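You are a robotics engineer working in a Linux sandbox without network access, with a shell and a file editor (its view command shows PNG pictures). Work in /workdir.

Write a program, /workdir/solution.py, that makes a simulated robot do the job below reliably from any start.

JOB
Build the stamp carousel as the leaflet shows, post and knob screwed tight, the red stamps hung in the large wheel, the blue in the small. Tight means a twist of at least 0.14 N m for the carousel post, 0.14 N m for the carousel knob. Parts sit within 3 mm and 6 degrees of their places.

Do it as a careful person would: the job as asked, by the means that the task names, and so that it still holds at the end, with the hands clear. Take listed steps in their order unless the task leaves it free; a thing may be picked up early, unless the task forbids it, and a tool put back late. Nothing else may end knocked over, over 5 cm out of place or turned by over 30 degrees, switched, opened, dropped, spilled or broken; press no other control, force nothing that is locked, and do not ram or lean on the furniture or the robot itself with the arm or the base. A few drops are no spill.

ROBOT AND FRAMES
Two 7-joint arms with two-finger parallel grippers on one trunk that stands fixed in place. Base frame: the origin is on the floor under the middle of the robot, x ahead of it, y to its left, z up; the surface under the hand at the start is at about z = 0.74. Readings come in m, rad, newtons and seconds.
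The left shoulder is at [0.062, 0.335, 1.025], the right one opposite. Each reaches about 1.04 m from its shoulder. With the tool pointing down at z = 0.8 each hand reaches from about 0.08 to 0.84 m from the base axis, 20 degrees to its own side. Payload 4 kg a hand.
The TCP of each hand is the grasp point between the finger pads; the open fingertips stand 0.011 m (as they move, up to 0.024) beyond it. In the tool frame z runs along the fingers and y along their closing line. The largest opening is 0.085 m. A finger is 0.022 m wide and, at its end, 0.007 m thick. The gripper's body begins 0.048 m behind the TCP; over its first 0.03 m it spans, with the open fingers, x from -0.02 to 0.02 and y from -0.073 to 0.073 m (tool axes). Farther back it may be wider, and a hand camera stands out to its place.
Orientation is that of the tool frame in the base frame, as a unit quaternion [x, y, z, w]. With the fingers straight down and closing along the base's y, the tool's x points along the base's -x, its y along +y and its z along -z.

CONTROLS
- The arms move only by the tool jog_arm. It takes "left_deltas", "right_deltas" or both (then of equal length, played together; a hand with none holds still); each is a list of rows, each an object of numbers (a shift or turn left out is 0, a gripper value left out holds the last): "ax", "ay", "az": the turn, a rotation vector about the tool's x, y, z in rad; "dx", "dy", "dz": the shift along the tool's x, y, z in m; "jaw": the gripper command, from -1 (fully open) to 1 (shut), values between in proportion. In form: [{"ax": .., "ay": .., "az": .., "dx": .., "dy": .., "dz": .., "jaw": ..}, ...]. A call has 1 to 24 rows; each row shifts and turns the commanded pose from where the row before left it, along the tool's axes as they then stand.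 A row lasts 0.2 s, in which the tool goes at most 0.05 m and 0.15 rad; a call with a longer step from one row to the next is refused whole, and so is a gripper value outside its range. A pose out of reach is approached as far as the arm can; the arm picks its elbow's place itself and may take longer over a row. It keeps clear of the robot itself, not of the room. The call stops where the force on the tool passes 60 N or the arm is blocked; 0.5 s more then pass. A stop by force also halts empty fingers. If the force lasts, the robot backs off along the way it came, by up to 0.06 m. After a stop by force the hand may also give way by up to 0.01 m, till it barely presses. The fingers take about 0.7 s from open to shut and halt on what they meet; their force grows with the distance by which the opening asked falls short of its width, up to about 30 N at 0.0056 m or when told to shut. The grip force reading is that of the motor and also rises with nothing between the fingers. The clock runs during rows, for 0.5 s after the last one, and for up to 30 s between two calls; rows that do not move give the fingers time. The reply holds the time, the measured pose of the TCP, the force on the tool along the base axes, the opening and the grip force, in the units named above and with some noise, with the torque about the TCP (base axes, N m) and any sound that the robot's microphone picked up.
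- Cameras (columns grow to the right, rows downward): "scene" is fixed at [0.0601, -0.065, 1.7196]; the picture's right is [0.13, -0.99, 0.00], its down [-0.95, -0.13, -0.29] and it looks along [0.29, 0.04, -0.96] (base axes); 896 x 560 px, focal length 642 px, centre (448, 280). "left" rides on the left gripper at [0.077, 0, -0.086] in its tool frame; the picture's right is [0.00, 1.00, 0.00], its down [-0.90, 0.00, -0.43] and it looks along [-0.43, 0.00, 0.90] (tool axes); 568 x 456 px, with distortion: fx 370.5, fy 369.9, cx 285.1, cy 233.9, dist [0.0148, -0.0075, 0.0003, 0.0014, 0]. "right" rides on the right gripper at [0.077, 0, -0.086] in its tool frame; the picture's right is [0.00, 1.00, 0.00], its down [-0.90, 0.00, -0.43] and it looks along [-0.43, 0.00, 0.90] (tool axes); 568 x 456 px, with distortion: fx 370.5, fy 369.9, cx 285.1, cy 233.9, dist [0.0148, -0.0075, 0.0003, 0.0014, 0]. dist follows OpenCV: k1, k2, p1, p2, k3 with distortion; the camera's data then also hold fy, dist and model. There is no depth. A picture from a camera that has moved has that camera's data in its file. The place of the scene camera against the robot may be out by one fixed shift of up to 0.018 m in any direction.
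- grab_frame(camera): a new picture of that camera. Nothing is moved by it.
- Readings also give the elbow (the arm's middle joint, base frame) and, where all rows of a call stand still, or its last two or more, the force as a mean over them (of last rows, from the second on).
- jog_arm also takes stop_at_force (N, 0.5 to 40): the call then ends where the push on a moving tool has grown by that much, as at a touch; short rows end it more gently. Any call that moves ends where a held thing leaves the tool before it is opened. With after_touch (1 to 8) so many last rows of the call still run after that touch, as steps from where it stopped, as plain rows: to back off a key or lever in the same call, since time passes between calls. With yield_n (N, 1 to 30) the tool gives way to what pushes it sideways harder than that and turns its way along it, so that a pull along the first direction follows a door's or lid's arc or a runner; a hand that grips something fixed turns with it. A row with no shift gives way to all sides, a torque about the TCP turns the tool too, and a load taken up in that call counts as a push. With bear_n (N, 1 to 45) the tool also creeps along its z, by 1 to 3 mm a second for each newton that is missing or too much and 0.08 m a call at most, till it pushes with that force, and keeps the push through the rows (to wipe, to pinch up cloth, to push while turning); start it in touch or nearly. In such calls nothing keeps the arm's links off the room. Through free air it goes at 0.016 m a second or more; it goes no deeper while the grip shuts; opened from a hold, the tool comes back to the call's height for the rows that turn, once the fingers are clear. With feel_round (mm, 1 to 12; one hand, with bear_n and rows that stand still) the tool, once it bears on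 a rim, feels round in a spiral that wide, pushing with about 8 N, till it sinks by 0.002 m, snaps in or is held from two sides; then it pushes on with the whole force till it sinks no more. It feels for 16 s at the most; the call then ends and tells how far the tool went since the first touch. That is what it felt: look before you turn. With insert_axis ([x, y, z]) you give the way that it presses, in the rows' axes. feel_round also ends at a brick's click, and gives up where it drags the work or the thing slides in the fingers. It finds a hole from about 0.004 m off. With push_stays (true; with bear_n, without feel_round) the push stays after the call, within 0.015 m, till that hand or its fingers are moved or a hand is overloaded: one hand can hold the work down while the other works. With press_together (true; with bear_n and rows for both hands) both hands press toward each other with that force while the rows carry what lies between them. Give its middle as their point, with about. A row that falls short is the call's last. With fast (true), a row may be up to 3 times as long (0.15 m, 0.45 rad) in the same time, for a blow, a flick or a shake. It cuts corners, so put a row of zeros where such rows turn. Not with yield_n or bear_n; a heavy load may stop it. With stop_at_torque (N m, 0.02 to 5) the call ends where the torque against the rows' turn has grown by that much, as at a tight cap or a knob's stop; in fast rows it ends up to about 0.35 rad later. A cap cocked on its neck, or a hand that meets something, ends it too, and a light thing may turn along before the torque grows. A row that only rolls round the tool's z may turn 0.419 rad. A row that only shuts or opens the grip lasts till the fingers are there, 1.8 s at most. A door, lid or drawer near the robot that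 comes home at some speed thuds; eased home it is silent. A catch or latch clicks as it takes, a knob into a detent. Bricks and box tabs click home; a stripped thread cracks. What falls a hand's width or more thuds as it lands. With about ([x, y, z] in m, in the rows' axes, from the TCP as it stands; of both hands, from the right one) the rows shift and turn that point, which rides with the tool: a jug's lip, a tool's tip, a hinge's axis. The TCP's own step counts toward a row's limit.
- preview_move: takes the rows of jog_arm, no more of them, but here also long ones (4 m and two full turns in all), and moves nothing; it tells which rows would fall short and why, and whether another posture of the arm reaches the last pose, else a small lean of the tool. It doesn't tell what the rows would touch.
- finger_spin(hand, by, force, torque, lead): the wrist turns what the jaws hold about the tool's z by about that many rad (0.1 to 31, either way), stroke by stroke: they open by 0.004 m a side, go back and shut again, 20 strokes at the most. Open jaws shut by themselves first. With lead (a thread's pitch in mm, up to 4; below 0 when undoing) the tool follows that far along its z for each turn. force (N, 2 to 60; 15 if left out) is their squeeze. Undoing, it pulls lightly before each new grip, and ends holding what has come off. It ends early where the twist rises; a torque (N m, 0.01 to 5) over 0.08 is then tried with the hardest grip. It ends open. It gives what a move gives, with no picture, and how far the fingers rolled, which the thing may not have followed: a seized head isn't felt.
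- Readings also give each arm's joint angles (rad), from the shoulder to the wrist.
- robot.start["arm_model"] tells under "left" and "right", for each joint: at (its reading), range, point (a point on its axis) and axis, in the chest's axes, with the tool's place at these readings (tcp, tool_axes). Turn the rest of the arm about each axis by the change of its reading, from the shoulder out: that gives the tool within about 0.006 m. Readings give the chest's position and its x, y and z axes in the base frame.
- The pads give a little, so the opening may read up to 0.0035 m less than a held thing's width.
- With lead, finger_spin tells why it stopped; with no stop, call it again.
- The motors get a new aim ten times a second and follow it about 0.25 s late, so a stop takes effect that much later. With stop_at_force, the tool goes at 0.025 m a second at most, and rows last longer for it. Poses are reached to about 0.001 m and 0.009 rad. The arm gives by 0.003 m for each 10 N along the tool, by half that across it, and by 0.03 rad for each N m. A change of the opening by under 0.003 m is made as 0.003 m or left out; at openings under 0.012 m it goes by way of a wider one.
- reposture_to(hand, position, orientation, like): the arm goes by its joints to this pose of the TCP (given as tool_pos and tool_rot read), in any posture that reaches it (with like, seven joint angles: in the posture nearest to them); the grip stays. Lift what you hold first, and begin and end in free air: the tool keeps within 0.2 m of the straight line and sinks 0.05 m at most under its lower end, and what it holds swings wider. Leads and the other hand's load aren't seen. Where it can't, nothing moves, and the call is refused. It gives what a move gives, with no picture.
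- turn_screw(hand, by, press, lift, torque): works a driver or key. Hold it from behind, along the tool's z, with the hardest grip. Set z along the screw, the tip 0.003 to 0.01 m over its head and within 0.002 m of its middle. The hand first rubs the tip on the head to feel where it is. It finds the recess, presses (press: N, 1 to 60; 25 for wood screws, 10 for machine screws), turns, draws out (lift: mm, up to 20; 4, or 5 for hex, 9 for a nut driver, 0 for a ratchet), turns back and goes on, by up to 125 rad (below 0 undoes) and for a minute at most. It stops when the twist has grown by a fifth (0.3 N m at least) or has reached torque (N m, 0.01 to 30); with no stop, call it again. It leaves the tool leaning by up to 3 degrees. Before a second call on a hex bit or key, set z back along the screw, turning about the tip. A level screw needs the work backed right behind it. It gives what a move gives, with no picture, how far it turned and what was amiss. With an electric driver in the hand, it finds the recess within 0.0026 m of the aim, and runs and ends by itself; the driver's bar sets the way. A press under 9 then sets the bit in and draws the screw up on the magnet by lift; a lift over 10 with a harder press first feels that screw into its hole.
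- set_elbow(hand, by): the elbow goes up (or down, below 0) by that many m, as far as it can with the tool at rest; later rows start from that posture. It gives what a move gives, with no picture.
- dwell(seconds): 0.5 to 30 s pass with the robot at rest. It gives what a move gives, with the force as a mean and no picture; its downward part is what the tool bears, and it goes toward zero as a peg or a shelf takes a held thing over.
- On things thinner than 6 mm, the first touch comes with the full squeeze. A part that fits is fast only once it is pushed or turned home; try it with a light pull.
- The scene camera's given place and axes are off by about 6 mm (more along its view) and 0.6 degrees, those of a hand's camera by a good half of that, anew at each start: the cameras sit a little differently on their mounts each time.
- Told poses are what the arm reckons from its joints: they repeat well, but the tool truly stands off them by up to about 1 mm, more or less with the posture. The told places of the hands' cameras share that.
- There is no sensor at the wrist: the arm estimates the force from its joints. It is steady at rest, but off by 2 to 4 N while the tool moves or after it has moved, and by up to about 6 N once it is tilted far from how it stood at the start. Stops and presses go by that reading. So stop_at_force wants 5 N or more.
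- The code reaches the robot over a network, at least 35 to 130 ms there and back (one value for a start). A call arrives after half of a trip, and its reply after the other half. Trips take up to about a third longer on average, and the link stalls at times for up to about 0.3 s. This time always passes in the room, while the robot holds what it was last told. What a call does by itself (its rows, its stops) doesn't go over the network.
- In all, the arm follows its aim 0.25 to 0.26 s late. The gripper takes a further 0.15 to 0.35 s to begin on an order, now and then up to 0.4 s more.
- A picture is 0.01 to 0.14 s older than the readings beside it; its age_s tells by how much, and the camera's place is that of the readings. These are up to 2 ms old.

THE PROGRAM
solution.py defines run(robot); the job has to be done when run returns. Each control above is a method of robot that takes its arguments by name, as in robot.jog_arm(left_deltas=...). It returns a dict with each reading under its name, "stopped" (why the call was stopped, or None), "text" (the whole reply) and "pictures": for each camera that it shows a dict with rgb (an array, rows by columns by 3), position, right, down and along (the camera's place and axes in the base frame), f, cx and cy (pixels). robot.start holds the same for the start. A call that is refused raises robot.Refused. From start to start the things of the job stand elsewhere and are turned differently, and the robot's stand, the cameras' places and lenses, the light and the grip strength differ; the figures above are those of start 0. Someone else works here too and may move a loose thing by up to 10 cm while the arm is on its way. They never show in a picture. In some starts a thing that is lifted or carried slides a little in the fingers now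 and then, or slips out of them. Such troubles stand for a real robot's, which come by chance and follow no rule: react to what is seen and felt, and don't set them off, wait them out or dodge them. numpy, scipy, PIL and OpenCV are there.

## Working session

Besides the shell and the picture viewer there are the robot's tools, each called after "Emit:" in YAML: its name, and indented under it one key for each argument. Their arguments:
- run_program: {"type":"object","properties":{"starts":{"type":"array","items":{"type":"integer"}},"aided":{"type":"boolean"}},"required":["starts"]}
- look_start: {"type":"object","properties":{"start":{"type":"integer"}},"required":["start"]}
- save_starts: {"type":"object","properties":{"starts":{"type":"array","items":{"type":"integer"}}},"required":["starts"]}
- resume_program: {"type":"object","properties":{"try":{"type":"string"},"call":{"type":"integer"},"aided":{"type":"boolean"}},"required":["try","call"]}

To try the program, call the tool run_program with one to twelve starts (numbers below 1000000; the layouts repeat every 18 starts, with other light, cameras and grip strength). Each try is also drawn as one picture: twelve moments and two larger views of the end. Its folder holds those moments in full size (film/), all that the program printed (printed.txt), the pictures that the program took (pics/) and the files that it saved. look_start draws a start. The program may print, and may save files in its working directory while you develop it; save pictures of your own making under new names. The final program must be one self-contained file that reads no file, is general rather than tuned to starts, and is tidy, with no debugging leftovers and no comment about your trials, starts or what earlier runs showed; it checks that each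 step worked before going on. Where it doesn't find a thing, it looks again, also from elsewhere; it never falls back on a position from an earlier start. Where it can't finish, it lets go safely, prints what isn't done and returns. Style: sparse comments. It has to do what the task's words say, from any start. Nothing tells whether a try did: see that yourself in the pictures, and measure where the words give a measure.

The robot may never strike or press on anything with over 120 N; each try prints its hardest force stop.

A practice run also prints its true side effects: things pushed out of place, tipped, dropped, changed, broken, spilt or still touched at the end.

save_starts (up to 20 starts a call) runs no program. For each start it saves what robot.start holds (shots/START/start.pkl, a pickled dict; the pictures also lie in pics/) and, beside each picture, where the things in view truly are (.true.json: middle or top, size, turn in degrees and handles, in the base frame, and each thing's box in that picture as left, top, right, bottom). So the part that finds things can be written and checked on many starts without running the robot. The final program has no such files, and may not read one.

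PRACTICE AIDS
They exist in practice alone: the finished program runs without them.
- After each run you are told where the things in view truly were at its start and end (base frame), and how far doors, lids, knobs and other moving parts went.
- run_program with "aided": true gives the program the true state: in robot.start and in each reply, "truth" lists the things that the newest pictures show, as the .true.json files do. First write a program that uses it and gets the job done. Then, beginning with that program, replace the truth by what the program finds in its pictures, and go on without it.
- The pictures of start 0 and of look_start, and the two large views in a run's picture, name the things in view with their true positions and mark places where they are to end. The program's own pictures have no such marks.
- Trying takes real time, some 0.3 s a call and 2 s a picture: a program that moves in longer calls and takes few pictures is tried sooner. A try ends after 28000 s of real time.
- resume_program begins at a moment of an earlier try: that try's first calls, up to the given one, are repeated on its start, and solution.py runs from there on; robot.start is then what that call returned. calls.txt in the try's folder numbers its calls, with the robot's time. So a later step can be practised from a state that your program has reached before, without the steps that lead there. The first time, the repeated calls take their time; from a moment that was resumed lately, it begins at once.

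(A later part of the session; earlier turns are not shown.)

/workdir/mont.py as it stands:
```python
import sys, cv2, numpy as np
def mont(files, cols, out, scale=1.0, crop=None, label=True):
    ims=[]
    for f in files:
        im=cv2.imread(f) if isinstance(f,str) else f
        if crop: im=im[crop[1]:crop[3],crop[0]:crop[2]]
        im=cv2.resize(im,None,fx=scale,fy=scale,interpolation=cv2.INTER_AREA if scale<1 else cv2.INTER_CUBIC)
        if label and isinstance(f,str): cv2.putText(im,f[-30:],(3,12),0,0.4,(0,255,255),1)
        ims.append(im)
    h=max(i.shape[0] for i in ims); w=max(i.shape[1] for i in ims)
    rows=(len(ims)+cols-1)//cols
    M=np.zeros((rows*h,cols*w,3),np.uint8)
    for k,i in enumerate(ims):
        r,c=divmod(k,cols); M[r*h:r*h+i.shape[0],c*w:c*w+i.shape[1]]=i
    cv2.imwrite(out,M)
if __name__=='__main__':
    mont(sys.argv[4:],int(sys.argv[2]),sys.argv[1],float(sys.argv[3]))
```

```bash
cd /workdir && grep -v '   try' runs/012_start13/log.txt | cut -c1-190 | head -330
```

```text
   3    6 base [(array([0.524, 0.061, 0.749]), 0.64), (array([0.248, 0.187, 0.749]), 0.21), (array([ 0.395, -0.112,  0.749]), 0.15), (array([0.381, 0.314, 0.749]), 0.11)]
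  40   47 eye left [ -0.273  -0.244 -11.114  -1.701  -0.381   0.245] bias [2.277 0.562 0.   ] base [0.524 0.059 0.749]
  40   47 eye right [ 2.155  3.003 -4.918 -2.976 -0.278  4.608] bias [0. 0. 0.] base [0.524 0.06  0.749]
  40   47    large [0.573 0.271 0.749] 0 0.9
  40   47    small [ 0.585 -0.177  0.749] 0 0.9
  40   47    red [ 0.411 -0.062  0.749] 0 0.85
  40   47    red [0.405 0.265 0.749] 0 0.85
  40   47    red [0.376 0.142 0.749] 0 0.84
  40   47    red [ 0.424 -0.109  0.749] 0 0.84
  40   47    red [0.416 0.375 0.74 ] 0 0.73
  40   47    red [0.465 0.475 0.74 ] 0 0.67
  40   47    blue [ 0.631 -0.025  0.749] 0 0.88
  40   47    blue [ 0.503 -0.233  0.749] 0 0.81
  40   47    blue [ 0.372 -0.225  0.749] 0 0.81
  40   47    blue [ 0.363 -0.07   0.749] 0 0.78
  40   47    washer [ 0.54  -0.086  0.757] 0 0.89
  40   47    washer [ 0.479 -0.086  0.757] 0 0.88
  40   47    post [ 0.615 -0.081  0.749] 0 0.69
  40   47    knob [0.743 0.018 0.752] 86 0.58
  42   58 pick washer right [ 0.479 -0.086  0.778 -2.618  0.   ] room 0.01
  43   58    sight [-0.117  0.422  0.   ] 0.8 1.0
  45   62    sight [-0.607  0.029  0.   ] 0.83 1.0
  47   64    grip 0.0279 [-0.044 -0.    20.798] [-0.067 -0.04  -0.   ] 0.8
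  52   72    hold [-1.741  0.644  0.   ] 0.0 [0.74 0.58 0.58 0.07 0.06 0.82 0.83] 0.62
  52   72    track base [ 0.008 -0.184] 0.0 0.87 0.94
  57   78 mount washer right [ 0.523  0.06   0.894 -0.898 -0.001] off [-0.097  0.167]
  60   86    lowered -0.0013155009371823567 [-2.6, -0.8, 2.7]
  63   89    mounted [-0.096 -0.587  0.   ] 0.59 0.8
  64   94       short right [ 0.38 -0.5   1.08 -1.9   0.  ] [-2.2 -1.  -1.8] [-0.8, 0.0, -0.8] 
  67   98    track base [-0.112  0.243] 0.0 0.87 0.94
  69  100 pick large left [0.573 0.271 0.78  1.047 0.   ] room 0.03
  70  100    sight [-0.276 -1.38   0.   ] 0.85 0.81
  72  104    sight [0.    0.169 0.   ] 0.75 0.5
  74  106    grip 0.0299 [-0.777 -0.    32.102] [ 0.372 -0.1   -0.001] 0.72
  78  112    hold [-0.183 -0.507 -1.068] -0.0 [0.72 0.83 0.83 0.81 0.15 0.83 0.83] 0.51
  79  113 mount large left [ 0.524  0.059  0.904  1.047 -0.001] off [-0.34  -0.198]
  82  122    lowered 0.9668902704184079 [-1.0, 2.0, 4.2]
  85  125    mounted [-0.417 -0.382  0.   ] 0.74 0.7
  87  129 pick red left [0.465 0.475 0.81  1.571 0.   ] room 0.03
  88  129    sight [ 0.095 -1.436  0.   ] 0.76 1.0
  90  132    sight [0.001 0.779 0.   ] 0.7 1.0
  92  133    grip 0.0221 [-1.298  0.    70.102] [-0.061  0.18  -0.   ] 0.66
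  96  139    hold [0.109 0.195 0.   ] 0.0 [0.79 0.79 0.78 0.19 0.24 0.79 0.77] 0.51
  96  139    track large [-0.156 -0.287] 30.0 0.84 0.49
  98  144 hang red 1 left [ 0.525  0.118  0.865  1.571 -0.003] off [-0.379 -0.415 -0.496] [0.4, 3.5, 1.0]
 101  147    track large [ 0.333 -0.127] 29.8 0.86 0.61
 101  147    hung [-0.383 -1.334  0.   ] 0.7 0.57
 103  150 pick red left [0.416 0.375 0.81  1.833 0.   ] room 0.03
 104  150    sight [ 0.542 -0.312  0.   ] 0.75 1.0
 106  153    sight [-0.253  0.117  0.   ] 0.68 1.0
 108  154    grip 0.0221 [-1.411  0.    69.398] [-0.022  0.61  -0.002] 0.7
 112  161    hold [-0.207  0.376  0.   ] 0.0 [0.73 0.72 0.72 0.19 0.14 0.72 0.72] 0.52
 112  161    track large [-0.412  0.132] 30.1 0.82 0.39
 114  166 hang red 2 left [0.474 0.089 0.864 2.62  0.   ] off [ 0.479 -1.35  -0.2  ] [0.0, 1.7, 0.9]
 117  168    track large [ 0.791 -0.411] 30.3 0.78 0.52
 117  168    hung [ 0.694 -1.393  0.   ] 0.73 0.59
 119  172 pick red left [0.405 0.265 0.819 1.571 0.   ] room 0.03
 120  172    sight [ 0.588 -0.665  0.   ] 0.81 1.0
 122  174    sight [-0.164 -0.063  0.   ] 0.85 1.0
 124  175    grip 0.0221 [-1.195  0.    69.999] [-0.16   0.459 -0.002] 0.78
 128  182    hold [-0.583 -0.593 -0.   ] 0.0 [0.69 0.69 0.7  0.16 0.17 0.73 0.73] 0.52
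 128  182    track large [ 0.62  -0.121] 30.5 0.69 0.41
 130  187 hang red 0 left [ 0.575  0.088  0.865  0.533 -0.001] off [ 0.482 -1.468 -0.392] [0.0, 1.7, 1.4]
 132  190       short left [ 0.575  0.088  0.905  0.533 -0.001] [ 0.071 -2.191 -0.594] [0.1, 1.6, -0.4] 
 133  190    track large [-0.925 -0.639] 28.5 0.72 0.45
 133  190    hung [-0.298  0.093  0.   ] 0.73 0.58
 135  193 pick red left [0.376 0.142 0.819 1.309 0.   ] room 0.0267
 136  193    sight [0.835 0.186 0.   ] 0.81 1.0
 138  195    sight [0.082 0.206 0.   ] 0.85 1.0
 140  197    grip 0.0221 [ 0.505  0.    69.9  ] [-0.129  0.059 -0.   ] 0.83
 145  206    hold [-1.353  1.111  0.   ] 0.0 [0.74 0.7  0.7  0.12 0.11 0.79 0.79] 0.51
 145  206    track large [-0.705  0.146] 28.8 0.75 0.38
 147  210 hang red 3 left [0.472 0.031 0.865 3.645 0.001] off [0.398 1.533 0.097] [0.5, 1.7, 0.2]
 150  213    track large [0.469 0.686] 28.8 0.85 0.46
 150  213    hung [0.214 0.948 0.   ] 0.74 0.59
 152  218 pick red left [ 0.411 -0.062  0.819  1.571  0.   ] room 0.0063
 153  218    sight [0.545 1.159 0.   ] 0.79 1.0
 155  221    sight [0.001 0.029 0.   ] 0.87 1.0
 157  222    grip 0.0221 [ 0.848  0.    69.998] [-0.039  0.591 -0.002] 0.82
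 162  231    hold [-1.04  -1.036  0.   ] 0.0 [0.69 0.64 0.67 0.15 0.15 0.69 0.7 ] 0.51
 162  231    track large [0.208 0.179] 28.3 0.76 0.33
 164  236 hang red 5 left [ 0.575  0.028  0.865 -0.103  0.   ] off [ 0.511  0.405 -0.196] [0.7, 1.5, 0.7]
 167  238    track large [-0.08  -0.201] 28.6 0.75 0.39
 167  238    hung [-0.279 -0.192  0.   ] 0.73 0.58
 169  242 pick red left [ 0.424 -0.109  0.819  1.047  0.   ] room 0.0245
 170  242    sight [0.532 1.121 0.   ] 0.79 1.0
 172  244    sight [0.105 0.23  0.   ] 0.87 1.0
 174  246    grip 0.0221 [ 0.913  0.    70.402] [-0.007  0.001 -0.   ] 0.81
 179  256    hold [-1.529  0.732 -0.   ] 0.0 [0.76 0.75 0.75 0.73 0.1  0.81 0.81] 0.54
 179  256    track large [-0.136  0.306] 28.6 0.75 0.27
 181  261 hang red 4 left [0.522 0.    0.865 4.238 0.002] off [0.24  0.398 0.397] [0.9, 1.9, 0.3]
 184  263    track large [ 0.045 -0.412] 28.0 0.76 0.34
 184  263    hung [0.621 0.5   0.   ] 0.74 0.6
 186  268 pick post left [ 0.615 -0.081  0.822  2.094  0.   ] room 0.0208
 187  268    sight [-1.365  1.725  0.   ] 0.68 0.79
 187  268    refresh knob [0.743 0.018 0.752] [-0.245  9.819  0.   ] 0.38 0.47 1.0
 189  273    sight [-0.048  0.511  0.   ] 0.81 0.77
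 191  274    grip 0.0248 [ 0.318  0.    73.099] [ 0.013  0.851 -0.002] 0.68
 195  280    hold [ 0.088 -0.267  0.   ] 0.0 [0.68 0.67 0.68 0.68 0.17 0.68 0.7 ] 0.26
 195  280    track large [0.168 0.055] 27.9 0.83 0.46
 197  282 mount post left [ 0.525  0.059  0.946  2.064 -0.004] off [0.199 0.322]
 198  285       short left [ 0.525  0.059  0.935  2.064 -0.004] [0.666 1.182 5.303] [0.2, 1.1, -0.1] stopped in row 13 (left hand): the force on the tool changed by as much as 
 198  285    lowered 5.100294813164097 [0.2, 1.1, -0.1]
 199  302       | the left tool went since the first touch: [-0.0009, 0.001, -0.0051]
 199  302    felt [0.524 0.061 0.935] [-1.4, 1.4, 6.1]
 200  304    eased [0.524 0.061 0.935] [-1.3, 1.3, 6.1]
 201  363       | fingers rolled: 12.566
 201  363       | strokes: 6
 201  363    spun 12.566 6 [0.524 0.06  0.932] 0.0384 None
 202  430       | fingers rolled: 12.235
 202  430       | strokes: 7
 202  430    spun 12.235 7 [0.525 0.06  0.931] 0.0384 the twist at the wrist rose to the torque asked for
 203  443       | fingers rolled: 0.279
 203  443       | strokes: 2
 203  443    spun 0.279 2 [0.525 0.06  0.931] 0.0388 the twist at the wrist rose to the torque asked for
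 204  455       | fingers rolled: 0.017
 204  455       | strokes: 2
 204  455    spun 0.017 2 [0.524 0.061 0.931] 0.0377 the twist at the wrist rose to the torque asked for
 207  458    mounted [-0.449  1.549  0.   ] 0.7 0.78
 209  462 pick washer left [ 0.54  -0.086  0.778  1.309  0.   ] room 0.01
 210  462    sight [0.184 0.081 0.   ] 0.74 1.0
 212  466    sight [-0.343  0.746  0.   ] 0.81 1.0
 214  467    grip 0.0279 [-0.926 -0.    21.199] [-0.218 -0.021 -0.001] 0.74
 218  474    hold [-0.113 -0.476 -0.   ] 0.0 [0.79 0.79 0.79 0.13 0.13 0.8  0.8 ] 0.6
 218  474    track post [0.029 1.217] -19.0 0.68 0.78
 219  475 mount washer left [0.524 0.059 0.996 1.064 0.003] off [-0.245  0.101]
 222  484    lowered -1.0035700686750193 [0.3, 2.3, 1.1]
 225  486    mounted [-0.737 -1.875  0.   ] 0.69 0.82
 229  494    track post [ 0.079 -1.905] -19.0 0.6 0.31
 231  498 pick small right [ 0.585 -0.177  0.78  -1.047  0.   ] room 0.0201
 232  498    sight [-0.48   0.694  0.   ] 0.82 0.87
 234  502    sight [ 2.285 11.191  0.   ] 0.15 0.48
 234  502 Trying again: the small wheel is not where it was.
 235  506 search 0 ['small'] [ 0.584 -0.176  0.752]
 244  512    track large [-0.192  0.609] 35.4 0.37 0.08
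 244  512    track large [ -30.396 -403.771] 27.5 0.1 1.01
 244  512    slot large 0 True [0. 0.] 0.0 0
 244  512    slot large 1 True [0. 0.] 0.0 0
 244  512    slot large 2 True [0. 0.] 0.0 0
 244  512    slot large 3 True [0. 0.] 0.0 0
 244  512    slot large 4 True [-0.953  1.098] 0.66 0.37
 244  512    slot large 5 True [-0.72   0.019] 0.7 0.59
 247  516    track post [0.37  0.007] -19.0 0.62 0.35
 249  520 pick small right [ 0.54  -0.145  0.78  -1.047  0.   ] room 0.0273
 250  520    sight [-0.013 -0.227  0.   ] 0.8 0.86
 252  523    sight [-0.285  0.348  0.   ] 0.77 0.49
 254  525    grip 0.0299 [ 0.859  0.    30.895] [-0.037  0.666 -0.004] 0.73
 258  532    hold [0.094 0.161 0.   ] -0.0 [0.77 0.77 0.77 0.25 0.25 0.78 0.78] 0.46
 264  539 mount small right [ 0.524  0.057  1.006 -1.059 -0.006] off [-0.165 -0.281]
 267  547    lowered -0.7920644807912769 [-1.8, 2.7, 2.0]
 269  549       short right [ 0.524  0.057  1.009 -1.059 -0.006] [ 0.192  0.352 -2.474] [-1.1, -0.6, -0.7] 
 270  549    mounted [-1.175  0.611  0.   ] 0.73 0.71
 272  553       short right [ 0.372 -0.225  0.85  -1.571  0.   ] [-0.682 -1.611  3.5  ] [-0.1, -0.9, -0.2] 
 272  553 pick blue right [ 0.372 -0.225  0.819 -1.571  0.   ] room 0.03
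 273  553    sight [0.506 0.486 0.   ] 0.84 1.0
 275  556    sight [-0.457 -0.11   0.   ] 0.86 1.0
 277  557    grip 0.0221 [-0.618 -0.    69.896] [-0.041  0.805  0.002] 0.61
 281  564    hold [0.112 0.051 0.   ] 0.0 [0.63 0.63 0.63 0.65 0.12 0.63 0.63] 0.53
 281  564    track small [-1.153  1.204] -0.8 0.8 0.61
 283  569 hang blue 3 right [ 0.523  0.022  0.969 -1.585  0.   ] off [ 1.567 -0.51  -0.594] [-1.5, -0.6, 0.1]
 286  572    track small [ 0.124 -0.168] -0.5 0.8 0.83
 286  572    hung [0.845 0.823 0.   ] 0.74 0.6
 288  576 pick blue right [ 0.503 -0.233  0.819 -2.88   0.   ] room 0.03
 289  576    sight [-0.679  1.151  0.   ] 0.83 1.0
 291  579    sight [-0.407  0.211  0.   ] 0.83 1.0
 293  580    grip 0.0221 [-1.093 -0.    70.196] [-0.045  0.095 -0.   ] 0.79
 297  590       short right [ 0.448  0.06   0.982 -3.15   0.004] [ 1.901  0.167 -0.8  ] [-2.3, -1.5, 0.4] 
 298  590    hold [ 0.064 -0.453  0.   ] -0.0 [0.76 0.76 0.76 0.76 0.17 0.76 0.76] 0.5
 298  590    track small [0.316 0.966] -0.3 0.74 0.51
 300  594 hang blue 2 right [ 0.487  0.06   0.969 -3.147  0.004] off [-0.344 -0.438  1.2  ] [-1.0, -0.8, 0.9]
 303  597    track small [ 0.532 -0.699] -0.3 0.79 0.76
 303  597    hung [0.448 0.199 0.   ] 0.75 0.6
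 304  602    no way left [ 0.631 -0.025  0.85   1.571  0.   ]
 306  608 pick blue left [ 0.631 -0.025  0.819  1.833  0.   ] room 0.0185
 307  608    sight [-0.622  0.971  0.   ] 0.83 1.0
 309  610    sight [-0.162 -0.231  0.   ] 0.76 1.0
 311  612    grip 0.0221 [ 0.454 -0.    69.2  ] [0.165 0.274 0.   ] 0.79
 316  621    hold [-0.1   -0.196 -0.   ] -0.0 [0.77 0.77 0.77 0.2  0.18 0.79 0.79] 0.5
 316  621    track small [ 0.127 -0.566] -0.3 0.8 0.51
 318  626 hang blue 1 left [ 0.525  0.097  0.968  1.565 -0.003] off [-0.018 -0.432 -0.399] [0.3, 0.1, 0.8]
 321  628    track small [-0.365 -0.051] -0.3 0.77 0.74
 321  628    hung [ 0.397 -1.288  0.   ] 0.72 0.57
 323  632 pick blue left [ 0.363 -0.07   0.819  1.571  0.   ] room 0.03
 324  632    sight [0.856 1.126 0.   ] 0.75 1.0
 326  634    sight [0.031 0.51  0.   ] 0.82 1.0
 328  636    grip 0.0221 [-0.484 -0.    70.098] [-0.093 -0.416 -0.002] 0.73
 333  647    hold [-0.961 -0.815  0.   ] 0.0 [0.77 0.78 0.79 0.13 0.13 0.79 0.79] 0.51
 333  647    track small [0.125 0.173] -0.6 0.69 0.42
 335  651 hang blue 0 left [ 0.561  0.06   0.969 -0.011 -0.003] off [-0.071 -0.688 -0.296] [1.1, 1.2, 0.9]
 338  654    track small [-0.232  0.04 ] -0.5 0.61 0.55
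 338  654    hung [-0.333 -0.401  0.   ] 0.74 0.6
 347  660 inspected knob [0.743 0.022 0.76 ] [-0.95  -0.029 -0.312] 108.1791400005507 0.6575075512943287
 349  667 pick knob left [0.716 0.021 0.769 3.172 0.4  ] room 0.0071
 350  667    sight [-2.97  -0.625  0.   ] 0.54 0.79
 352  671    sight [-0.065  0.383  0.   ] 0.65 0.8
 354  673    grip 0.0296 [22.657 -0.    19.13 ] [-0.662  0.807 -0.277] 0.56
 358  683    hold [-0.314  0.082 -1.495] 0.0 [0.52 0.64 0.64 0.2  0.15 0.7  0.7 ] 0.37
 360  686 set down knob left [ 0.524  0.239  0.779  3.665 -0.25 ] [0.538 0.246 0.758] 70.88021999252013
 363  689    sight [ 4.185 -0.715  0.   ] 0.75 0.78
 373  700 inspected knob [0.544 0.246 0.757] [-0.808 -0.466  0.36 ] 68.88545326949203 0.8751589894841243
 375  704 pick knob left [ 0.518  0.232  0.781  0.524 -0.6  ] room 0.0081
 376  704    sight [0.006 0.042 0.   ] 0.77 1.0
 378  708    sight [0.821 0.367 0.   ] 0.81 1.0
 380  710    grip 0.0292 [-12.333  -0.     38.989] [ 0.003 -0.661 -0.003] 0.71
 383  718       short left [0.538 0.249 0.818 2.094 0.609] [-1.644 -1.248 -0.226] [4.0, 1.9, -1.9] 
 384  718    hold [ 1.341  1.341 -0.   ] 0.0 [0.78 0.79 0.79 0.79 0.78 0.83 0.83] 0.56
 386  721 set down knob left [0.536 0.248 0.787 2.094 0.608] [0.543 0.237 0.749] 0.2878963385010098
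 389  724    sight [0.139 1.023 0.   ] 0.86 1.0
 391  726 pick knob left [0.543 0.238 0.79  2.094 0.   ] room 0.03
 392  726    sight [ 0.397 -0.289  0.   ] 0.8 1.0
 394  730    sight [-0.137  0.28   0.   ] 0.81 1.0
 396  731    grip 0.0292 [-0.25  -0.    41.801] [0.046 0.324 0.   ] 0.78
 400  738    hold [0.211 0.188 0.   ] -0.0 [0.79 0.79 0.79 0.3  0.22 0.79 0.79] 0.56
 400  738    track small [ 0.217 -0.157] -0.5 0.74 0.37
 403  742 mount knob left [ 0.525  0.059  1.017  2.065 -0.002] off [0.233 0.163]
 405  745    lowered 0.19998602112247799 [0.7, 0.0, 4.1]
 406  805       | fingers rolled: 12.566
 406  805       | strokes: 6
 406  805    spun 12.566 6 [0.524 0.06  1.008] 0.0435 None
 407  868       | fingers rolled: 12.566
 407  868       | strokes: 6
 407  868    spun 12.566 6 [0.524 0.06  1.008] 0.0432 None
 408  937       | fingers rolled: 12.217
 408  937       | strokes: 7
 408  937    spun 12.217 7 [0.525 0.061 1.007] 0.0432 the twist at the wrist rose to the torque asked for
 409  949       | fingers rolled: 0.035
 409  949       | strokes: 2
 409  949    spun 0.035 2 [0.525 0.061 1.007] 0.0422 the twist at the wrist rose to the torque asked for
 410  961       | fingers rolled: 0.035
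 410  961       | strokes: 2
 410  961    spun 0.035 2 [0.525 0.061 1.007] 0.0422 the twist at the wrist rose to the torque asked for
 413  964    mounted [0.347 0.424 0.   ] 0.85 1.0
 422  975    track large [0.299 0.39 ] 27.9 0.87 1.05
 422  975    track small [0.221 0.33 ] -0.3 0.79 1.6
 422  975    slot large 0 True [ 0.757 -3.116] 0.63 0.64
 422  975    slot large 1 True [ 1.755 -1.176] 0.68 0.67
 422  975    slot large 2 True [1.32  0.032] 0.64 0.59
 422  975    slot large 3 True [-1.    2.12] 0.68 0.67
 422  975    slot large 4 True [-2.542  0.249] 0.66 0.72
 422  975    slot large 5 True [-1.897 -3.287] 0.67 0.67
 422  975    slot small 0 True [-0.313 -1.792] 0.75 1.58
 422  975    slot small 1 True [ 1.759 -0.997] 0.76 1.63
 422  975    slot small 2 True [1.027 1.861] 0.8 1.58
 422  975    slot small 3 True [-0.489  0.669] 0.82 1.57
 422  975 The carousel is built.
```

View /workdir/runs/012_start13/film.png

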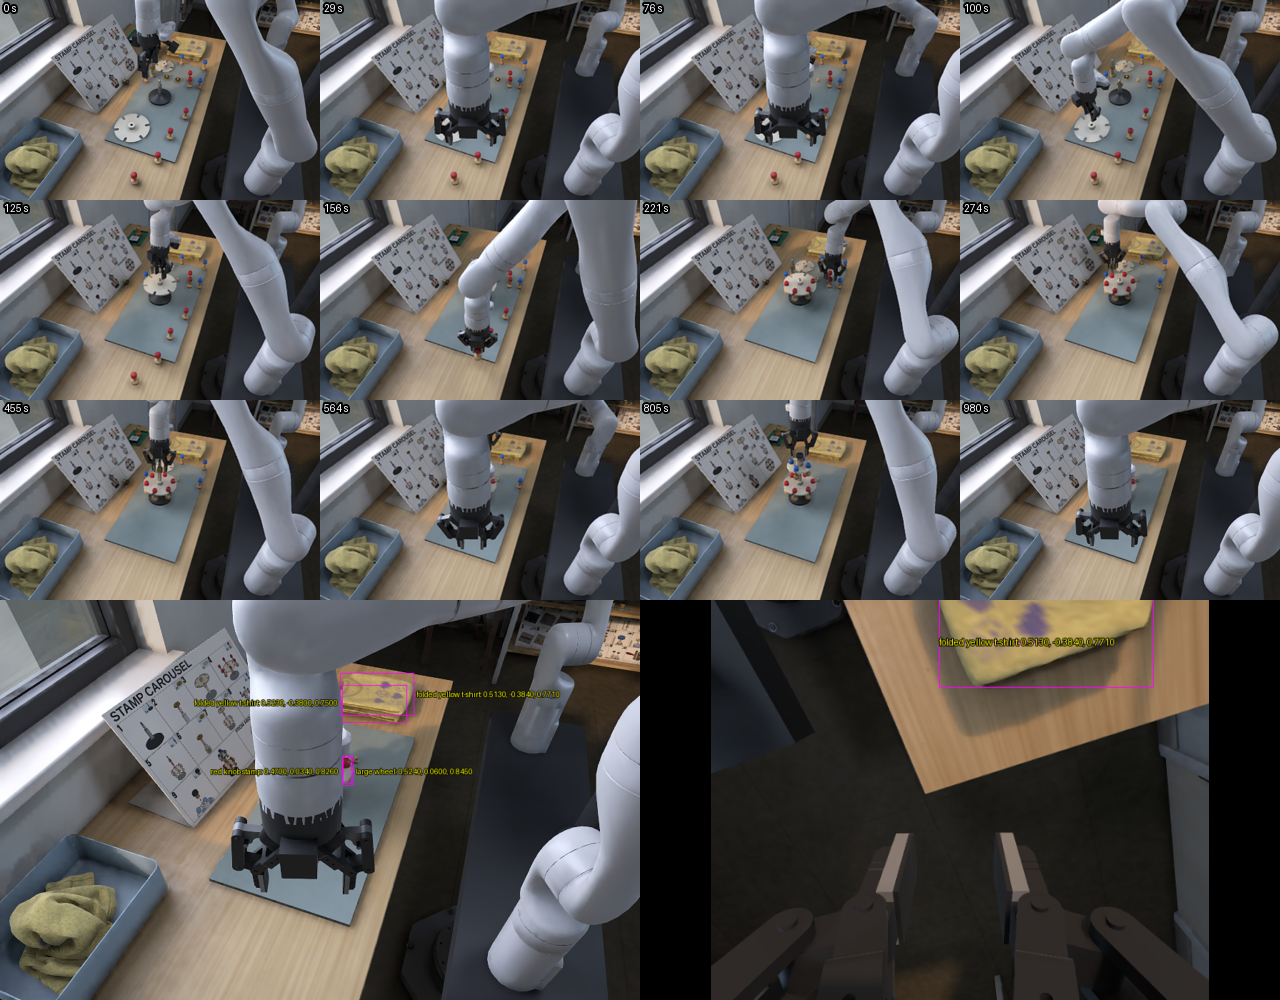

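```bash
cd /workdir && grep -v '   try' runs/012_start9/log.txt | cut -c1-190 | grep -v -e sight -e '  grip' | head -150
```

```text
   3    6 base [(array([0.478, 0.017, 0.749]), 0.78), (array([ 0.47 , -0.137,  0.749]), 0.21), (array([0.619, 0.109, 0.749]), 0.18), (array([0.661, 0.04 , 0.749]), 0.29)]
  40   48 eye left [-3.995 -0.412 -2.39   5.661 -2.529  4.06 ] bias [-0.65   1.642  0.   ] base [0.474 0.012 0.749]
  40   48 eye right [ 0.269 -2.883  1.689 -4.4    1.039 -4.554] bias [0. 0. 0.] base [0.474 0.013 0.749]
  40   48    large [0.523 0.224 0.749] 0 0.89
  40   48    small [ 0.545 -0.213  0.749] 0 0.92
  40   48    red [ 0.616 -0.024  0.752] 63 0.87
  40   48    red [0.339 0.219 0.749] 0 0.85
  40   48    red [0.313 0.077 0.749] 0 0.84
  40   48    red [0.58  0.11  0.749] 0 0.84
  40   48    red [0.406 0.34  0.755] 94 0.75
  40   48    red [0.316 0.355 0.74 ] 0 0.73
  40   48    blue [ 0.351 -0.03   0.749] 0 0.9
  40   48    blue [ 0.461 -0.087  0.749] 0 0.89
  40   48    blue [ 0.443 -0.174  0.749] 0 0.87
  40   48    blue [ 0.311 -0.071  0.749] 0 0.8
  40   48    washer [ 0.489 -0.133  0.757] 0 0.84
  40   48    washer [ 0.429 -0.133  0.757] 0 0.84
  40   48    post [ 0.564 -0.128  0.749] 0 0.7
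  40   48    knob [0.356 0.13  0.749] 0 0.86
  42   58 pick blue right [ 0.461 -0.087  0.819 -2.88   0.   ] room 0.025
  51   67    hold [ 0.793  0.256 -0.   ] -0.0 [0.62 0.62 0.62 0.63 0.26 0.64 0.65] 0.57
  53   71 set down blue right [ 0.435 -0.249  0.819 -2.618 -0.   ] [ 0.435 -0.246  0.749] 0.21503218675555186
  58   76 pick washer right [ 0.489 -0.133  0.778 -2.618  0.   ] room 0.01
  68   90    hold [0.125 2.221 0.   ] 0.0 [0.79 0.81 0.82 0.17 0.16 0.83 0.83] 0.63
  68   90    track base [-0.284 -0.255] 0.0 0.83 0.94
  72   95 mount washer right [ 0.474  0.012  0.895 -0.904  0.   ] off [-0.151  0.196]
  73   98       short right [ 0.474  0.012  0.874 -0.904  0.   ] [-0.497  0.194 13.901] [0.5, -1.1, 1.3] stopped in row 15 (right hand): the force on the tool changed by as much as
  73   98    lowered 37.10202780920247 [0.5, -1.1, 1.3]
  74  101       | the right tool went since the first touch: [-0.0006, -0.0003, -0.0105]
  74  101    felt [0.473 0.012 0.877] [-0.5, -2.0, 0.5]
  75  103    eased [0.473 0.011 0.877] [-0.2, -1.8, 0.4]
  77  105       short right [ 0.473  0.011  0.852 -0.898  0.002] [-0.1   -0.1   24.405] [-1.1, -1.1, 0.2] stopped in row 4 (right hand): the force on the tool changed by as much as 
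  77  105    lowered 25.402190631040543 [-1.1, -1.1, 0.2]
  78  111       | the right tool went since the first touch: [0.0, -0.0013, -0.0267]
  78  111    felt [0.473 0.01  0.847] [0.4, -1.5, 1.8]
  79  113    eased [0.473 0.01  0.847] [0.7, -1.6, 1.5]
  79  113    lowered -3.3980337251225956 [0.7, -1.6, 1.5]
  82  116    mounted [ 0.356 -0.911  0.   ] 0.73 0.79
  86  125    track base [0.379 0.25 ] 0.0 0.82 0.95
  88  128 pick large left [0.523 0.224 0.78  1.047 0.   ] room 0.03
  97  140    hold [-0.334 -0.035 -1.676] 0.0 [0.54 0.77 0.77 0.28 0.24 0.78 0.78] 0.55
 103  148 mount large left [0.473 0.014 0.903 1.048 0.002] off [ 0.124 -0.368]
 104  153       short left [0.473 0.014 0.883 1.048 0.002] [ 0.492 -0.852  5.359] [-1.6, 0.9, 6.4] 
 104  153    lowered 23.48353359015509 [-1.6, 0.9, 6.4]
 105  157       | the left tool went since the first touch: [-0.001, 0.0, -0.0215]
 105  157    felt [0.473 0.013 0.866] [-0.1, -1.5, 1.1]
 106  158    eased [0.473 0.013 0.866] [0.0, -1.1, 1.1]
 107  160    lowered 1.7765244626017918 [-0.9, 1.2, 6.0]
 110  163    mounted [-0.605 -0.69   0.   ] 0.73 0.77
 112  167 pick red left [0.316 0.355 0.81  1.309 0.   ] room 0.03
 121  178    hold [0.014 0.082 0.   ] -0.0 [0.78 0.78 0.78 0.23 0.12 0.79 0.79] 0.48
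 121  178    track large [-0.938  0.314] 29.7 0.7 0.47
 123  183 hang red 1 left [0.473 0.072 0.864 1.566 0.006] off [ 0.071 -0.584 -0.099] [-1.1, 0.4, 0.5]
 126  185    track large [ 0.237 -0.75 ] 29.7 0.73 0.59
 126  185    hung [ 0.336 -0.911  0.   ] 0.75 0.61
 128  188 pick red left [0.339 0.219 0.819 1.571 0.   ] room 0.03
 137  199    hold [ 0.699  0.646 -0.   ] 0.0 [0.67 0.69 0.68 0.67 0.15 0.69 0.68] 0.51
 137  199    track large [-0.756 -0.236] 29.9 0.71 0.39
 139  204 hang red 2 left [0.421 0.041 0.865 2.615 0.004] off [-0.371 -0.614  0.4  ] [-2.4, 0.1, -0.9]
 142  207    track large [0.992 0.113] 31.0 0.65 0.51
 142  207    hung [ 0.981 -0.282  0.   ] 0.73 0.58
 144  210 pick red left [0.58  0.11  0.819 1.571 0.   ] room 0.0161
 153  220    hold [-0.038  0.825 -2.322] -0.0 [0.69 0.77 0.77 0.16 0.16 0.78 0.76] 0.49
 153  220    track large [ 0.972 -0.68 ] 30.7 0.67 0.39
 155  225 hang red 0 left [0.525 0.041 0.863 0.535 0.001] off [-0.066 -1.533  0.717] [-0.6, 0.2, 1.1]
 158  228    track large [-0.579 -1.086] 30.0 0.68 0.42
 158  228    hung [0.71  0.523 0.   ] 0.74 0.59
 160  231 pick red left [0.313 0.077 0.819 0.524 0.   ] room 0.03
 170  245    hold [-0.52  0.88  0.  ] 0.0 [0.7  0.73 0.73 0.15 0.15 0.73 0.72] 0.53
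 170  245    track large [0.439 0.665] 28.2 0.64 0.32
 172  250 hang red 5 left [ 0.525 -0.022  0.866 -0.106  0.007] off [ 0.107 -1.212  1.198] [-0.7, 0.3, 0.0]
 174  253       short left [ 0.525 -0.022  0.906 -0.106  0.007] [ 0.978 -0.462  1.703] [0.0, -0.6, -0.3] 
 175  253    track large [-0.552 -0.342] 27.5 0.74 0.39
 175  253    hung [ 0.615 -0.357  0.   ] 0.74 0.58
 184  260 inspected red [0.406 0.337 0.755] [-0.047  0.997 -0.066] 93.79997861395316 0.8344415156685303
 187  268 pick red left [ 0.403  0.396  0.766  4.759 -0.8  ] room 0.03
 193  276       short left [ 0.401  0.396  0.796  4.759 -0.8  ] [-0.62   0.043  1.905] [-0.2, -1.1, -1.5] 
 196  280    hold [ 0.962 -0.408  0.   ] -0.0 [0.55 0.53 0.53 0.53 0.26 0.57 0.6 ] 0.56
 198  284 set down red left [0.505 0.258 0.811 4.189 0.838] [0.515 0.274 0.748] 0.04560727435346538
 203  290 pick red left [0.515 0.274 0.819 3.665 0.   ] room 0.03
 213  304    hold [-0.344 -0.015  0.   ] 0.0 [0.78 0.79 0.79 0.77 0.16 0.79 0.79] 0.52
 213  304    track large [-1.426 -0.528] 28.8 0.62 0.4
 215  309 hang red 3 left [ 0.421 -0.018  0.866  3.644 -0.001] off [ 1.451  0.148 -0.201] [-0.3, 0.1, 0.1]
 218  311    track large [1.005 0.811] 29.2 0.73 0.39
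 218  311    hung [1.298 0.07  0.   ] 0.75 0.58
 228  321 inspected red [ 0.615 -0.025  0.752] [0.888 0.019 0.459] 62.69903511649776 0.8046462520838596
 230  326 pick red left [ 0.66  -0.024  0.792  0.022  0.   ] room 0.0022
 232  330       short left [ 0.66  -0.024  0.792  0.022  0.   ] [1.944 0.223 6.895] [-1.3, 1.3, -0.2] stopped in row 14 (left hand): the force on the tool changed by as much as 
 232  330 Trying again: the fingers met something on the way down.
 233  333 search 0 ['red'] [ 0.66  -0.024  0.775]
 242  339    track large [0.701 1.173] 28.6 0.82 0.67
 242  339    slot large 0 True [0.452 0.113] 0.84 1.72
 242  339    slot large 1 True [-0.441 -0.9  ] 0.7 0.66
 242  339    slot large 2 True [0. 0.] 0.0 0
 242  339    slot large 3 True [0. 0.] 0.0 0
 242  339    slot large 4 False [0. 0.] 0.0 0.22
 242  339    slot large 5 True [ 0.198 -1.204] 0.81 1.2
 250  345       short left [ 0.643 -0.044  0.88   0.462  0.   ] [-1.386 -1.199 -0.9  ] [-0.4, 0.8, -1.3] 
 251  345 inspected red [ 0.616 -0.025  0.752] [0.904 0.02  0.428] 64.65658154835492 0.8140801401607879
 251  345 Trying again: no hand can get at the red stamp.
 252  352 search 0 [] [ 0.661 -0.024  0.774]
 261  357    track large [0.06  0.059] 28.4 0.81 0.61
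 261  357    slot large 0 True [0.398 0.181] 0.83 1.75
 261  357    slot large 1 True [-0.587 -0.904] 0.72 0.7
 261  357    slot large 2 True [0. 0.] 0.0 0
 261  357    slot large 3 True [0. 0.] 0.0 0
 261  357    slot large 4 False [0. 0.] 0.0 0.18
 261  357    slot large 5 True [ 0.27  -1.071] 0.82 1.2
 270  362 inspected red [ 0.615 -0.025  0.752] [0.908 0.02  0.419] 65.22445512297577 0.8253005367146612
 270  362 Trying again: no hand can get at the red stamp.
 271  369 search 0 [] [ 0.661 -0.024  0.773]
 280  374    track large [-0.055 -0.071] 28.5 0.81 0.62
 280  374    slot large 0 True [0.46  0.116] 0.84 1.75
 280  374    slot large 1 True [-0.419 -0.835] 0.7 0.68
 280  374    slot large 2 True [0. 0.] 0.0 0
 280  374    slot large 3 True [0. 0.] 0.0 0
 280  374    slot large 4 False [0. 0.] 0.0 0.21
 280  374    slot large 5 True [ 0.196 -1.132] 0.81 1.17
 289  379 inspected red [ 0.615 -0.025  0.752] [0.906 0.017 0.422] 65.04044482527178 0.8046543023109822
 289  379 Trying again: no hand can get at the red stamp.
 290  386 search 0 [] [ 0.661 -0.024  0.773]
 299  391    track large [0.082 0.192] 28.5 0.81 0.64
 299  391    slot large 0 True [0.496 0.129] 0.83 1.75
 299  391    slot large 1 True [-0.464 -0.79 ] 0.68 0.62
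 299  391    slot large 2 True [0. 0.] 0.0 0
 299  391    slot large 3 True [0. 0.] 0.0 0
 299  391    slot large 4 False [0. 0.] 0.0 0.21
 299  391    slot large 5 True [ 0.221 -1.071] 0.81 1.17
 308  396 inspected red [ 0.616 -0.025  0.752] [0.906 0.021 0.422] 65.0117915539722 0.8076901032259474
 308  396 Trying again: no hand can get at the red stamp.
 309  404 search 0 [] [ 0.661 -0.024  0.773]
 318  408    track large [-0.156 -0.059] 28.5 0.81 0.63
 318  408    slot large 0 True [0.454 0.154] 0.84 1.72
 318  408    slot large 1 True [-0.506 -0.806] 0.68 0.62
 318  408    slot large 2 True [0. 0.] 0.0 0
 318  408    slot large 3 True [0. 0.] 0.0 0
 318  408    slot large 4 False [0. 0.] 0.0 0.23
 318  408    slot large 5 True [ 0.201 -1.091] 0.82 1.19
 327  414 inspected red [ 0.615 -0.025  0.753] [0.903 0.019 0.429] 64.62367130355742 0.8060439740309769
 327  414 Trying again: no hand can get at the red stamp.
 328  420 search 0 [] [ 0.661 -0.024  0.773]
 330  422       short left [ 0.59  -0.05   1.     0.461  0.   ] [-0.677 -1.897 -0.7  ] [-0.9, -0.7, -0.5] 
 337  426    track large [ 0.194 -0.255] 28.4 0.78 0.63
 337  426    slot large 0 True [0.322 0.273] 0.83 1.75
 337  426    slot large 1 True [-0.493 -0.719] 0.69 0.7
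 337  426    slot large 2 True [0. 0.] 0.0 0
 337  426    slot large 3 True [0. 0.] 0.0 0
 337  426    slot large 4 False [0.028 0.063] 0.02 0.23
 337  426    slot large 5 True [ 0.266 -0.864] 0.81 1.17
 346  431 inspected red [ 0.616 -0.025  0.752] [0.904 0.022 0.426] 64.77512713277937 0.7949040989551869
```

```bash
cd /workdir && grep -v '   try' runs/012_start7/log.txt | cut -c1-190 | grep -v -e sight -e '  grip' | head -120
```

```text
   3    6 base [(array([0.472, 0.112, 0.749]), 0.85), (array([0.56 , 0.012, 0.749]), 0.12), (array([0.498, 0.065, 0.749]), 0.16), (array([0.429, 0.387, 0.749]), 0.13)]
  40   50 eye left [ 0.447  1.107 -1.408  0.743 -3.873  1.711] bias [-1.536 -1.374  0.   ] base [0.471 0.11  0.749]
  40   50 eye right [-0.434  0.716 -1.377  1.685 -0.944 -0.8  ] bias [0. 0. 0.] base [0.471 0.11  0.749]
  40   50    large [0.519 0.322 0.749] 0 0.93
  40   50    small [ 0.532 -0.125  0.749] 0 0.92
  40   50    red [0.504 0.027 0.749] 0 0.87
  40   50    red [0.348 0.133 0.749] 0 0.86
  40   50    red [0.403 0.353 0.749] 0 0.85
  40   50    red [0.375 0.266 0.749] 0 0.83
  40   50    red [0.339 0.444 0.74 ] 0 0.78
  40   50    red [0.313 0.224 0.749] 0 0.77
  40   50    blue [0.366 0.053 0.749] 0 0.88
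  40   50    blue [ 0.333 -0.04   0.749] 0 0.86
  40   50    blue [ 0.402 -0.156  0.749] 0 0.84
  40   50    blue [0.31  0.055 0.749] 0 0.81
  40   50    washer [ 0.487 -0.035  0.757] 0 0.88
  40   50    washer [ 0.426 -0.035  0.757] 0 0.81
  40   50    post [ 0.562 -0.03   0.749] 0 0.69
  40   50    knob [ 0.303 -0.177  0.749] 0 0.7
  42   58 pick red right [ 0.504  0.027  0.819 -3.403  0.   ] room 0.0226
  51   67    hold [-0.153 -0.172  0.   ] 0.0 [0.85 0.86 0.86 0.2  0.13 0.87 0.87] 0.49
  53   70 set down red right [ 0.432 -0.11   0.819 -3.142  0.   ] [ 0.432 -0.11   0.749] 0.16205553243245177
  58   77 pick washer right [ 0.426 -0.035  0.778 -2.356  0.   ] room 0.01
  67   90    hold [ 1.375 -0.614  0.   ] 0.0 [0.81 0.81 0.81 0.81 0.14 0.81 0.82] 0.64
  67   90    track base [ 0.006 -0.518] 0.0 0.8 0.95
  69   92 mount washer right [ 0.473  0.11   0.894 -0.774  0.   ] off [0.242 0.015]
  71   98       short right [ 0.473  0.11   0.851 -0.774  0.   ] [ 1.396  0.146 25.72 ] [0.6, -0.7, 0.4] stopped in row 3 (right hand): the force on the tool changed by as much as 
  71   98    lowered 26.309348837793568 [0.6, -0.7, 0.4]
  72  103       | the right tool went since the first touch: [-0.0001, -0.0011, -0.0271]
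  72  103    felt [0.474 0.11  0.849] [0.6, -1.1, 1.5]
  73  104    eased [0.474 0.11  0.849] [0.2, -0.8, 1.1]
  74  105    lowered -0.9002559350600459 [0.0, -1.2, 2.7]
  77  108    mounted [ 0.14  -0.145  0.   ] 0.55 0.8
  81  117    track base [-0.196  0.379] 0.0 0.81 0.94
  83  120 pick large left [0.519 0.322 0.78  1.309 0.   ] room 0.03
  92  132    hold [-0.049 -0.21  -0.871] -0.0 [0.76 0.86 0.86 0.37 0.27 0.86 0.86] 0.51
  93  134 mount large left [ 0.472  0.11   0.903  1.304 -0.001] off [ 0.078 -0.154]
  96  142    lowered 0.8698379676739254 [-2.2, 2.2, 5.2]
  99  145    mounted [0.058 0.015 0.   ] 0.81 0.72
 101  149 pick red left [0.339 0.444 0.81  1.309 0.   ] room 0.03
 110  160    hold [-0.195 -0.421  0.   ] -0.0 [0.76 0.76 0.76 0.72 0.18 0.76 0.75] 0.52
 110  160    track large [0.118 0.33 ] 30.2 0.77 0.46
 112  165 hang red 1 left [ 0.472  0.17   0.866  1.574 -0.004] off [-0.296 -0.424 -0.701] [-0.6, 1.1, -1.2]
 115  168    track large [ 0.05  -0.224] 30.0 0.74 0.56
 115  168    hung [-0.288 -1.266  0.   ] 0.72 0.59
 117  171 pick red left [0.403 0.353 0.819 1.833 0.   ] room 0.03
 126  181    hold [ 0.14  -1.081 -0.   ] -0.0 [0.84 0.83 0.83 0.83 0.16 0.84 0.84] 0.51
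 126  181    track large [-0.453 -0.198] 30.5 0.59 0.37
 128  186 hang red 2 left [ 0.418  0.139  0.865  2.626 -0.003] off [ 0.142 -0.248 -1.   ] [-1.4, 1.4, -0.6]
 131  189    track large [ 0.355 -0.864] 29.5 0.66 0.48
 131  189    hung [ 0.212 -0.876  0.   ] 0.75 0.6
 133  194 pick red left [0.375 0.266 0.819 1.047 0.   ] room 0.03
 142  204    hold [0.055 0.366 4.603] -0.0 [0.55 0.81 0.8  0.8  0.8  0.81 0.81] 0.54
 142  204    track large [1.093 0.812] 29.8 0.76 0.37
 144  210 hang red 0 left [ 0.525  0.139  0.87   0.521 -0.004] off [-0.448  0.144 -0.795] [-1.4, -1.2, -1.0]
 147  212    track large [-0.696 -1.269] 31.0 0.75 0.45
 147  212    hung [-1.025 -0.86   0.   ] 0.73 0.58
 149  216 pick red left [0.313 0.224 0.819 0.524 0.   ] room 0.03
 159  233    hold [ 0.665 -0.553 -0.   ] 0.0 [0.67 0.68 0.68 0.67 0.15 0.66 0.67] 0.51
 159  233    track large [-1.231 -0.479] 28.5 0.59 0.39
 161  238 hang red 4 left [0.469 0.047 0.865 4.236 0.   ] off [-0.28  -0.685 -0.296] [-3.0, -1.8, -0.5]
 164  241    track large [0.859 1.576] 27.5 0.69 0.45
 164  241    hung [ 0.26  -0.881  0.   ] 0.73 0.61
 166  244 pick red left [0.348 0.133 0.819 3.665 0.   ] room 0.0081
 176  258    hold [-0.092  0.165 -3.082] 0.0 [0.62 0.71 0.71 0.14 0.16 0.72 0.74] 0.5
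 176  258    track large [0. 0.] 27.5 0.0 0
 176  258 Trying again: the carousel is not where it was.
 180  265    hold [-0.086 -0.004  1.632] -0.0 [0.68 0.75 0.75 0.75 0.12 0.77 0.77] 0.51
 182  269 set down red left [0.531 0.251 0.817 2.618 0.002] [0.532 0.25  0.75 ] 0.2665523715933214
 185  272 search 0 [] None
 187  276       short left [0.421 0.36  1.06  1.4   0.   ] [ 0.38  -1.888  0.8  ] [-0.7, -0.6, -1.0] 
 193  281       short left [0.491 0.19  1.06  0.4   0.   ] [ 1.08   0.712 -1.7  ] [-0.9, -1.7, -0.3] 
 203  292    track large [-0.066  0.226] 27.8 0.9 2.79
 203  292    slot large 0 True [-0.541 -0.871] 0.82 2.28
 203  292    slot large 1 True [-0.196 -0.767] 0.83 2.35
 203  292    slot large 2 True [-0.09  -0.873] 0.87 2.42
 203  292    slot large 3 False [-0.723  0.161] 0.01 2.45
 203  292    slot large 4 True [-0.009 -0.929] 0.87 2.31
 203  292    slot large 5 False [ 0.124 -0.252] 0.0 2.37
 205  296 pick red left [0.531 0.25  0.819 3.665 0.   ] room 0.03
 214  307    hold [-0.038  0.115 -2.483] 0.0 [0.65 0.72 0.7  0.16 0.14 0.73 0.73] 0.51
 214  307    track large [0. 0.] 27.8 0.0 0
 214  307 Trying again: the carousel is not where it was.
 218  315    hold [-0.104 -0.031  0.   ] -0.0 [0.72 0.73 0.73 0.74 0.12 0.74 0.75] 0.51
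 220  318 set down red left [0.553 0.23  0.817 2.618 0.007] [0.551 0.231 0.751] 0.23068387064981913
 223  322 search 0 [] None
 241  342    track large [-0.088  0.078] 27.6 0.89 2.78
 241  342    slot large 0 True [-0.64  -0.855] 0.83 2.28
 241  342    slot large 1 True [-0.461 -0.818] 0.83 2.38
 241  342    slot large 2 True [-0.274 -1.085] 0.87 2.4
 241  342    slot large 3 False [-0.693  0.105] 0.01 2.44
 241  342    slot large 4 True [ 0.172 -0.93 ] 0.85 2.31
 241  342    slot large 5 False [ 0.182 -0.389] 0.0 2.42
 243  346 pick red left [0.551 0.232 0.819 3.665 0.   ] room 0.03
 249  352       short left [0.551 0.231 0.849 3.665 0.   ] [0.943 1.518 1.3  ] [-1.1, -1.3, 1.0] 
 252  357    hold [ 0.007  0.225 -2.647] 0.0 [0.56 0.63 0.59 0.13 0.15 0.61 0.58] 0.52
 252  357    track large [0. 0.] 27.6 0.0 0
 252  357 Trying again: the carousel is not where it was.
 256  365    hold [ 0.038 -0.117 -0.   ] 0.0 [0.61 0.62 0.62 0.62 0.13 0.62 0.62] 0.53
 258  368 set down red left [0.533 0.25  0.817 2.618 0.002] [0.531 0.249 0.752] 0.25717205766389106
 261  371 search 0 [] None
 266  378       short left [0.301 0.25  1.06  0.6   0.   ] [-1.266 -1.293 -1.5  ] [-1.8, 0.4, -0.2] 
 279  392    track large [-0.122  0.078] 27.8 0.88 2.78
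 279  392    slot large 0 True [-0.583 -0.976] 0.84 2.28
 279  392    slot large 1 True [-0.15  -0.835] 0.85 2.34
 279  392    slot large 2 True [-0.029 -0.87 ] 0.87 2.4
 279  392    slot large 3 False [-0.761  0.02 ] 0.01 2.45
 279  392    slot large 4 True [ 0.081 -1.026] 0.86 2.3
 279  392    slot large 5 False [ 0.15  -0.308] 0.0 2.39
 281  396 pick red left [0.529 0.25  0.819 3.665 0.   ] room 0.03
 287  402       short left [0.529 0.249 0.849 3.665 0.   ] [ 1.593 -0.616  1.6  ] [-1.1, -1.5, 0.4] 
 290  407    hold [-0.945  0.054  0.   ] -0.0 [0.81 0.8  0.79 0.17 0.15 0.82 0.82] 0.53
 290  407    track large [0. 0.] 27.8 0.0 0
 290  407 Trying again: the carousel is not where it was.
 294  414    hold [-0.273  0.286  0.   ] 0.0 [0.83 0.83 0.83 0.83 0.16 0.84 0.84] 0.53
 296  418 set down red left [0.552 0.228 0.822 2.618 0.003] [0.551 0.231 0.75 ] 0.27454092858012324
 299  421 search 0 [] None
 310  432       short left [0.471 0.11  0.95  0.4   0.   ] [ 0.256  0.329 -2.2  ] [-0.7, -0.9, 0.4] 
 317  441    track large [ 0.036 -0.13 ] 27.7 0.89 2.78
 317  441    slot large 0 True [-0.61  -0.837] 0.84 2.28
```

```bash
cd /workdir && cat dev/pic.py dev/tr.py dev/lib.py; python dev/pic.py a 1 012_start7:176 012_start7:159 012_start9:231 012_start9:228; python dev/tr.py runs/012_start7 173 177 | cut -c1-250
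```

```text
# usage: pic.py out scale dir:call[:x0,y0,x1,y1] ...
exec(open('dev/lib.py').read())
out,scale=sys.argv[1],float(sys.argv[2]); ims=[]; cache={}
for a in sys.argv[3:]:
    p=a.split(':'); d='runs/'+p[0]
    if d not in cache: cache[d]=records(d)
    n,k,r=cache[d][int(p[1])]
    im=list(r['pictures'].values())[0]['rgb']
    if len(p)>2:
        x0,y0,x1,y1=map(int,p[2].split(',')); im=im[y0:y1,x0:x1]
    im=cv2.resize(im,None,fx=scale,fy=scale,interpolation=cv2.INTER_CUBIC)[...,::-1].copy()
    cv2.putText(im,p[0][-8:]+':'+p[1],(4,14),0,0.45,(0,255,255),1); ims.append(im)
H=max(i.shape[0] for i in ims); W=max(i.shape[1] for i in ims); c=max(1,min(len(ims),1750//W))
M=np.zeros((H*-(-len(ims)//c),W*c,3),np.uint8)
for j,i in enumerate(ims): M[j//c*H:j//c*H+i.shape[0],j%c*W:j%c*W+i.shape[1]]=i
cv2.imwrite('view/'+out+'.png',M)
exec(open('dev/lib.py').read())
d=sys.argv[1]; a,b=int(sys.argv[2]),int(sys.argv[3]); keys=sys.argv[4:]
R=records(d)
for i in range(a,min(b+1,len(R))):
    n,k,r=R[i]
    tr=r.get('truth') or []
    if isinstance(tr,dict): tr=tr.get('things',tr)
    s=[(t['name'][-8:],t['centre'],t.get('size'),t.get('yaw', t.get('turn'))) for t in tr if any(x in t['name'] for x in keys)]
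    opts={x:v for x,v in k.items() if 'deltas' not in x}
    print(i,n,opts,r.get('time'),[ (sd[0],r[sd+'_tool_pos'],r[sd+'_force']) for sd in('left','right') if sd+'_deltas' in k and sd+'_tool_pos' in r],s)
import pickle,json,time,sys,glob,re
import numpy as np, cv2
sys.path.insert(0,'/workdir')
from mont import mont
np.set_printoptions(precision=3, suppress=True, linewidth=220)
def records(d):
    out=[]
    with open(d+'/rec.pkl','rb') as f:
        while True:
            try: n,k,r=pickle.load(f)
            except Exception: break
            if r.get('pictures'): r['pictures']={c:dict(P,rgb=cv2.imdecode(P['rgb'],1)) for c,P in r['pictures'].items()}
            out.append((n,k,r))
    return out
def kind_of(t): return [x for x in('red','blue','washer','large','small','post','knob') if x in t['name']][0]
def truth0(n):
    T={}
    for c in('scene','left','right'):
        for t in json.load(open(f'/workdir/shots/{n%18}/pics/000_{c}.true.json'))['things']: T[tuple(t['centre'])]=t
    return list(T.values())
173 preview_move {} None [] []
174 jog_arm {} 256.8 [('l', [0.5574, 0.056, 0.8941], [-2.4, 0.6, -0.1])] []
175 jog_arm {} 258.0 [('l', [0.5573, 0.0558, 0.8767], [-0.7, -2.9, 0.4])] []
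176 grab_frame {'camera': 'left'} None [] []
177 jog_arm {'stop_at_force': 8} 261.5 [('l', [0.5571, 0.0559, 0.9371], [-0.9, 2.2, -0.1])] []
```

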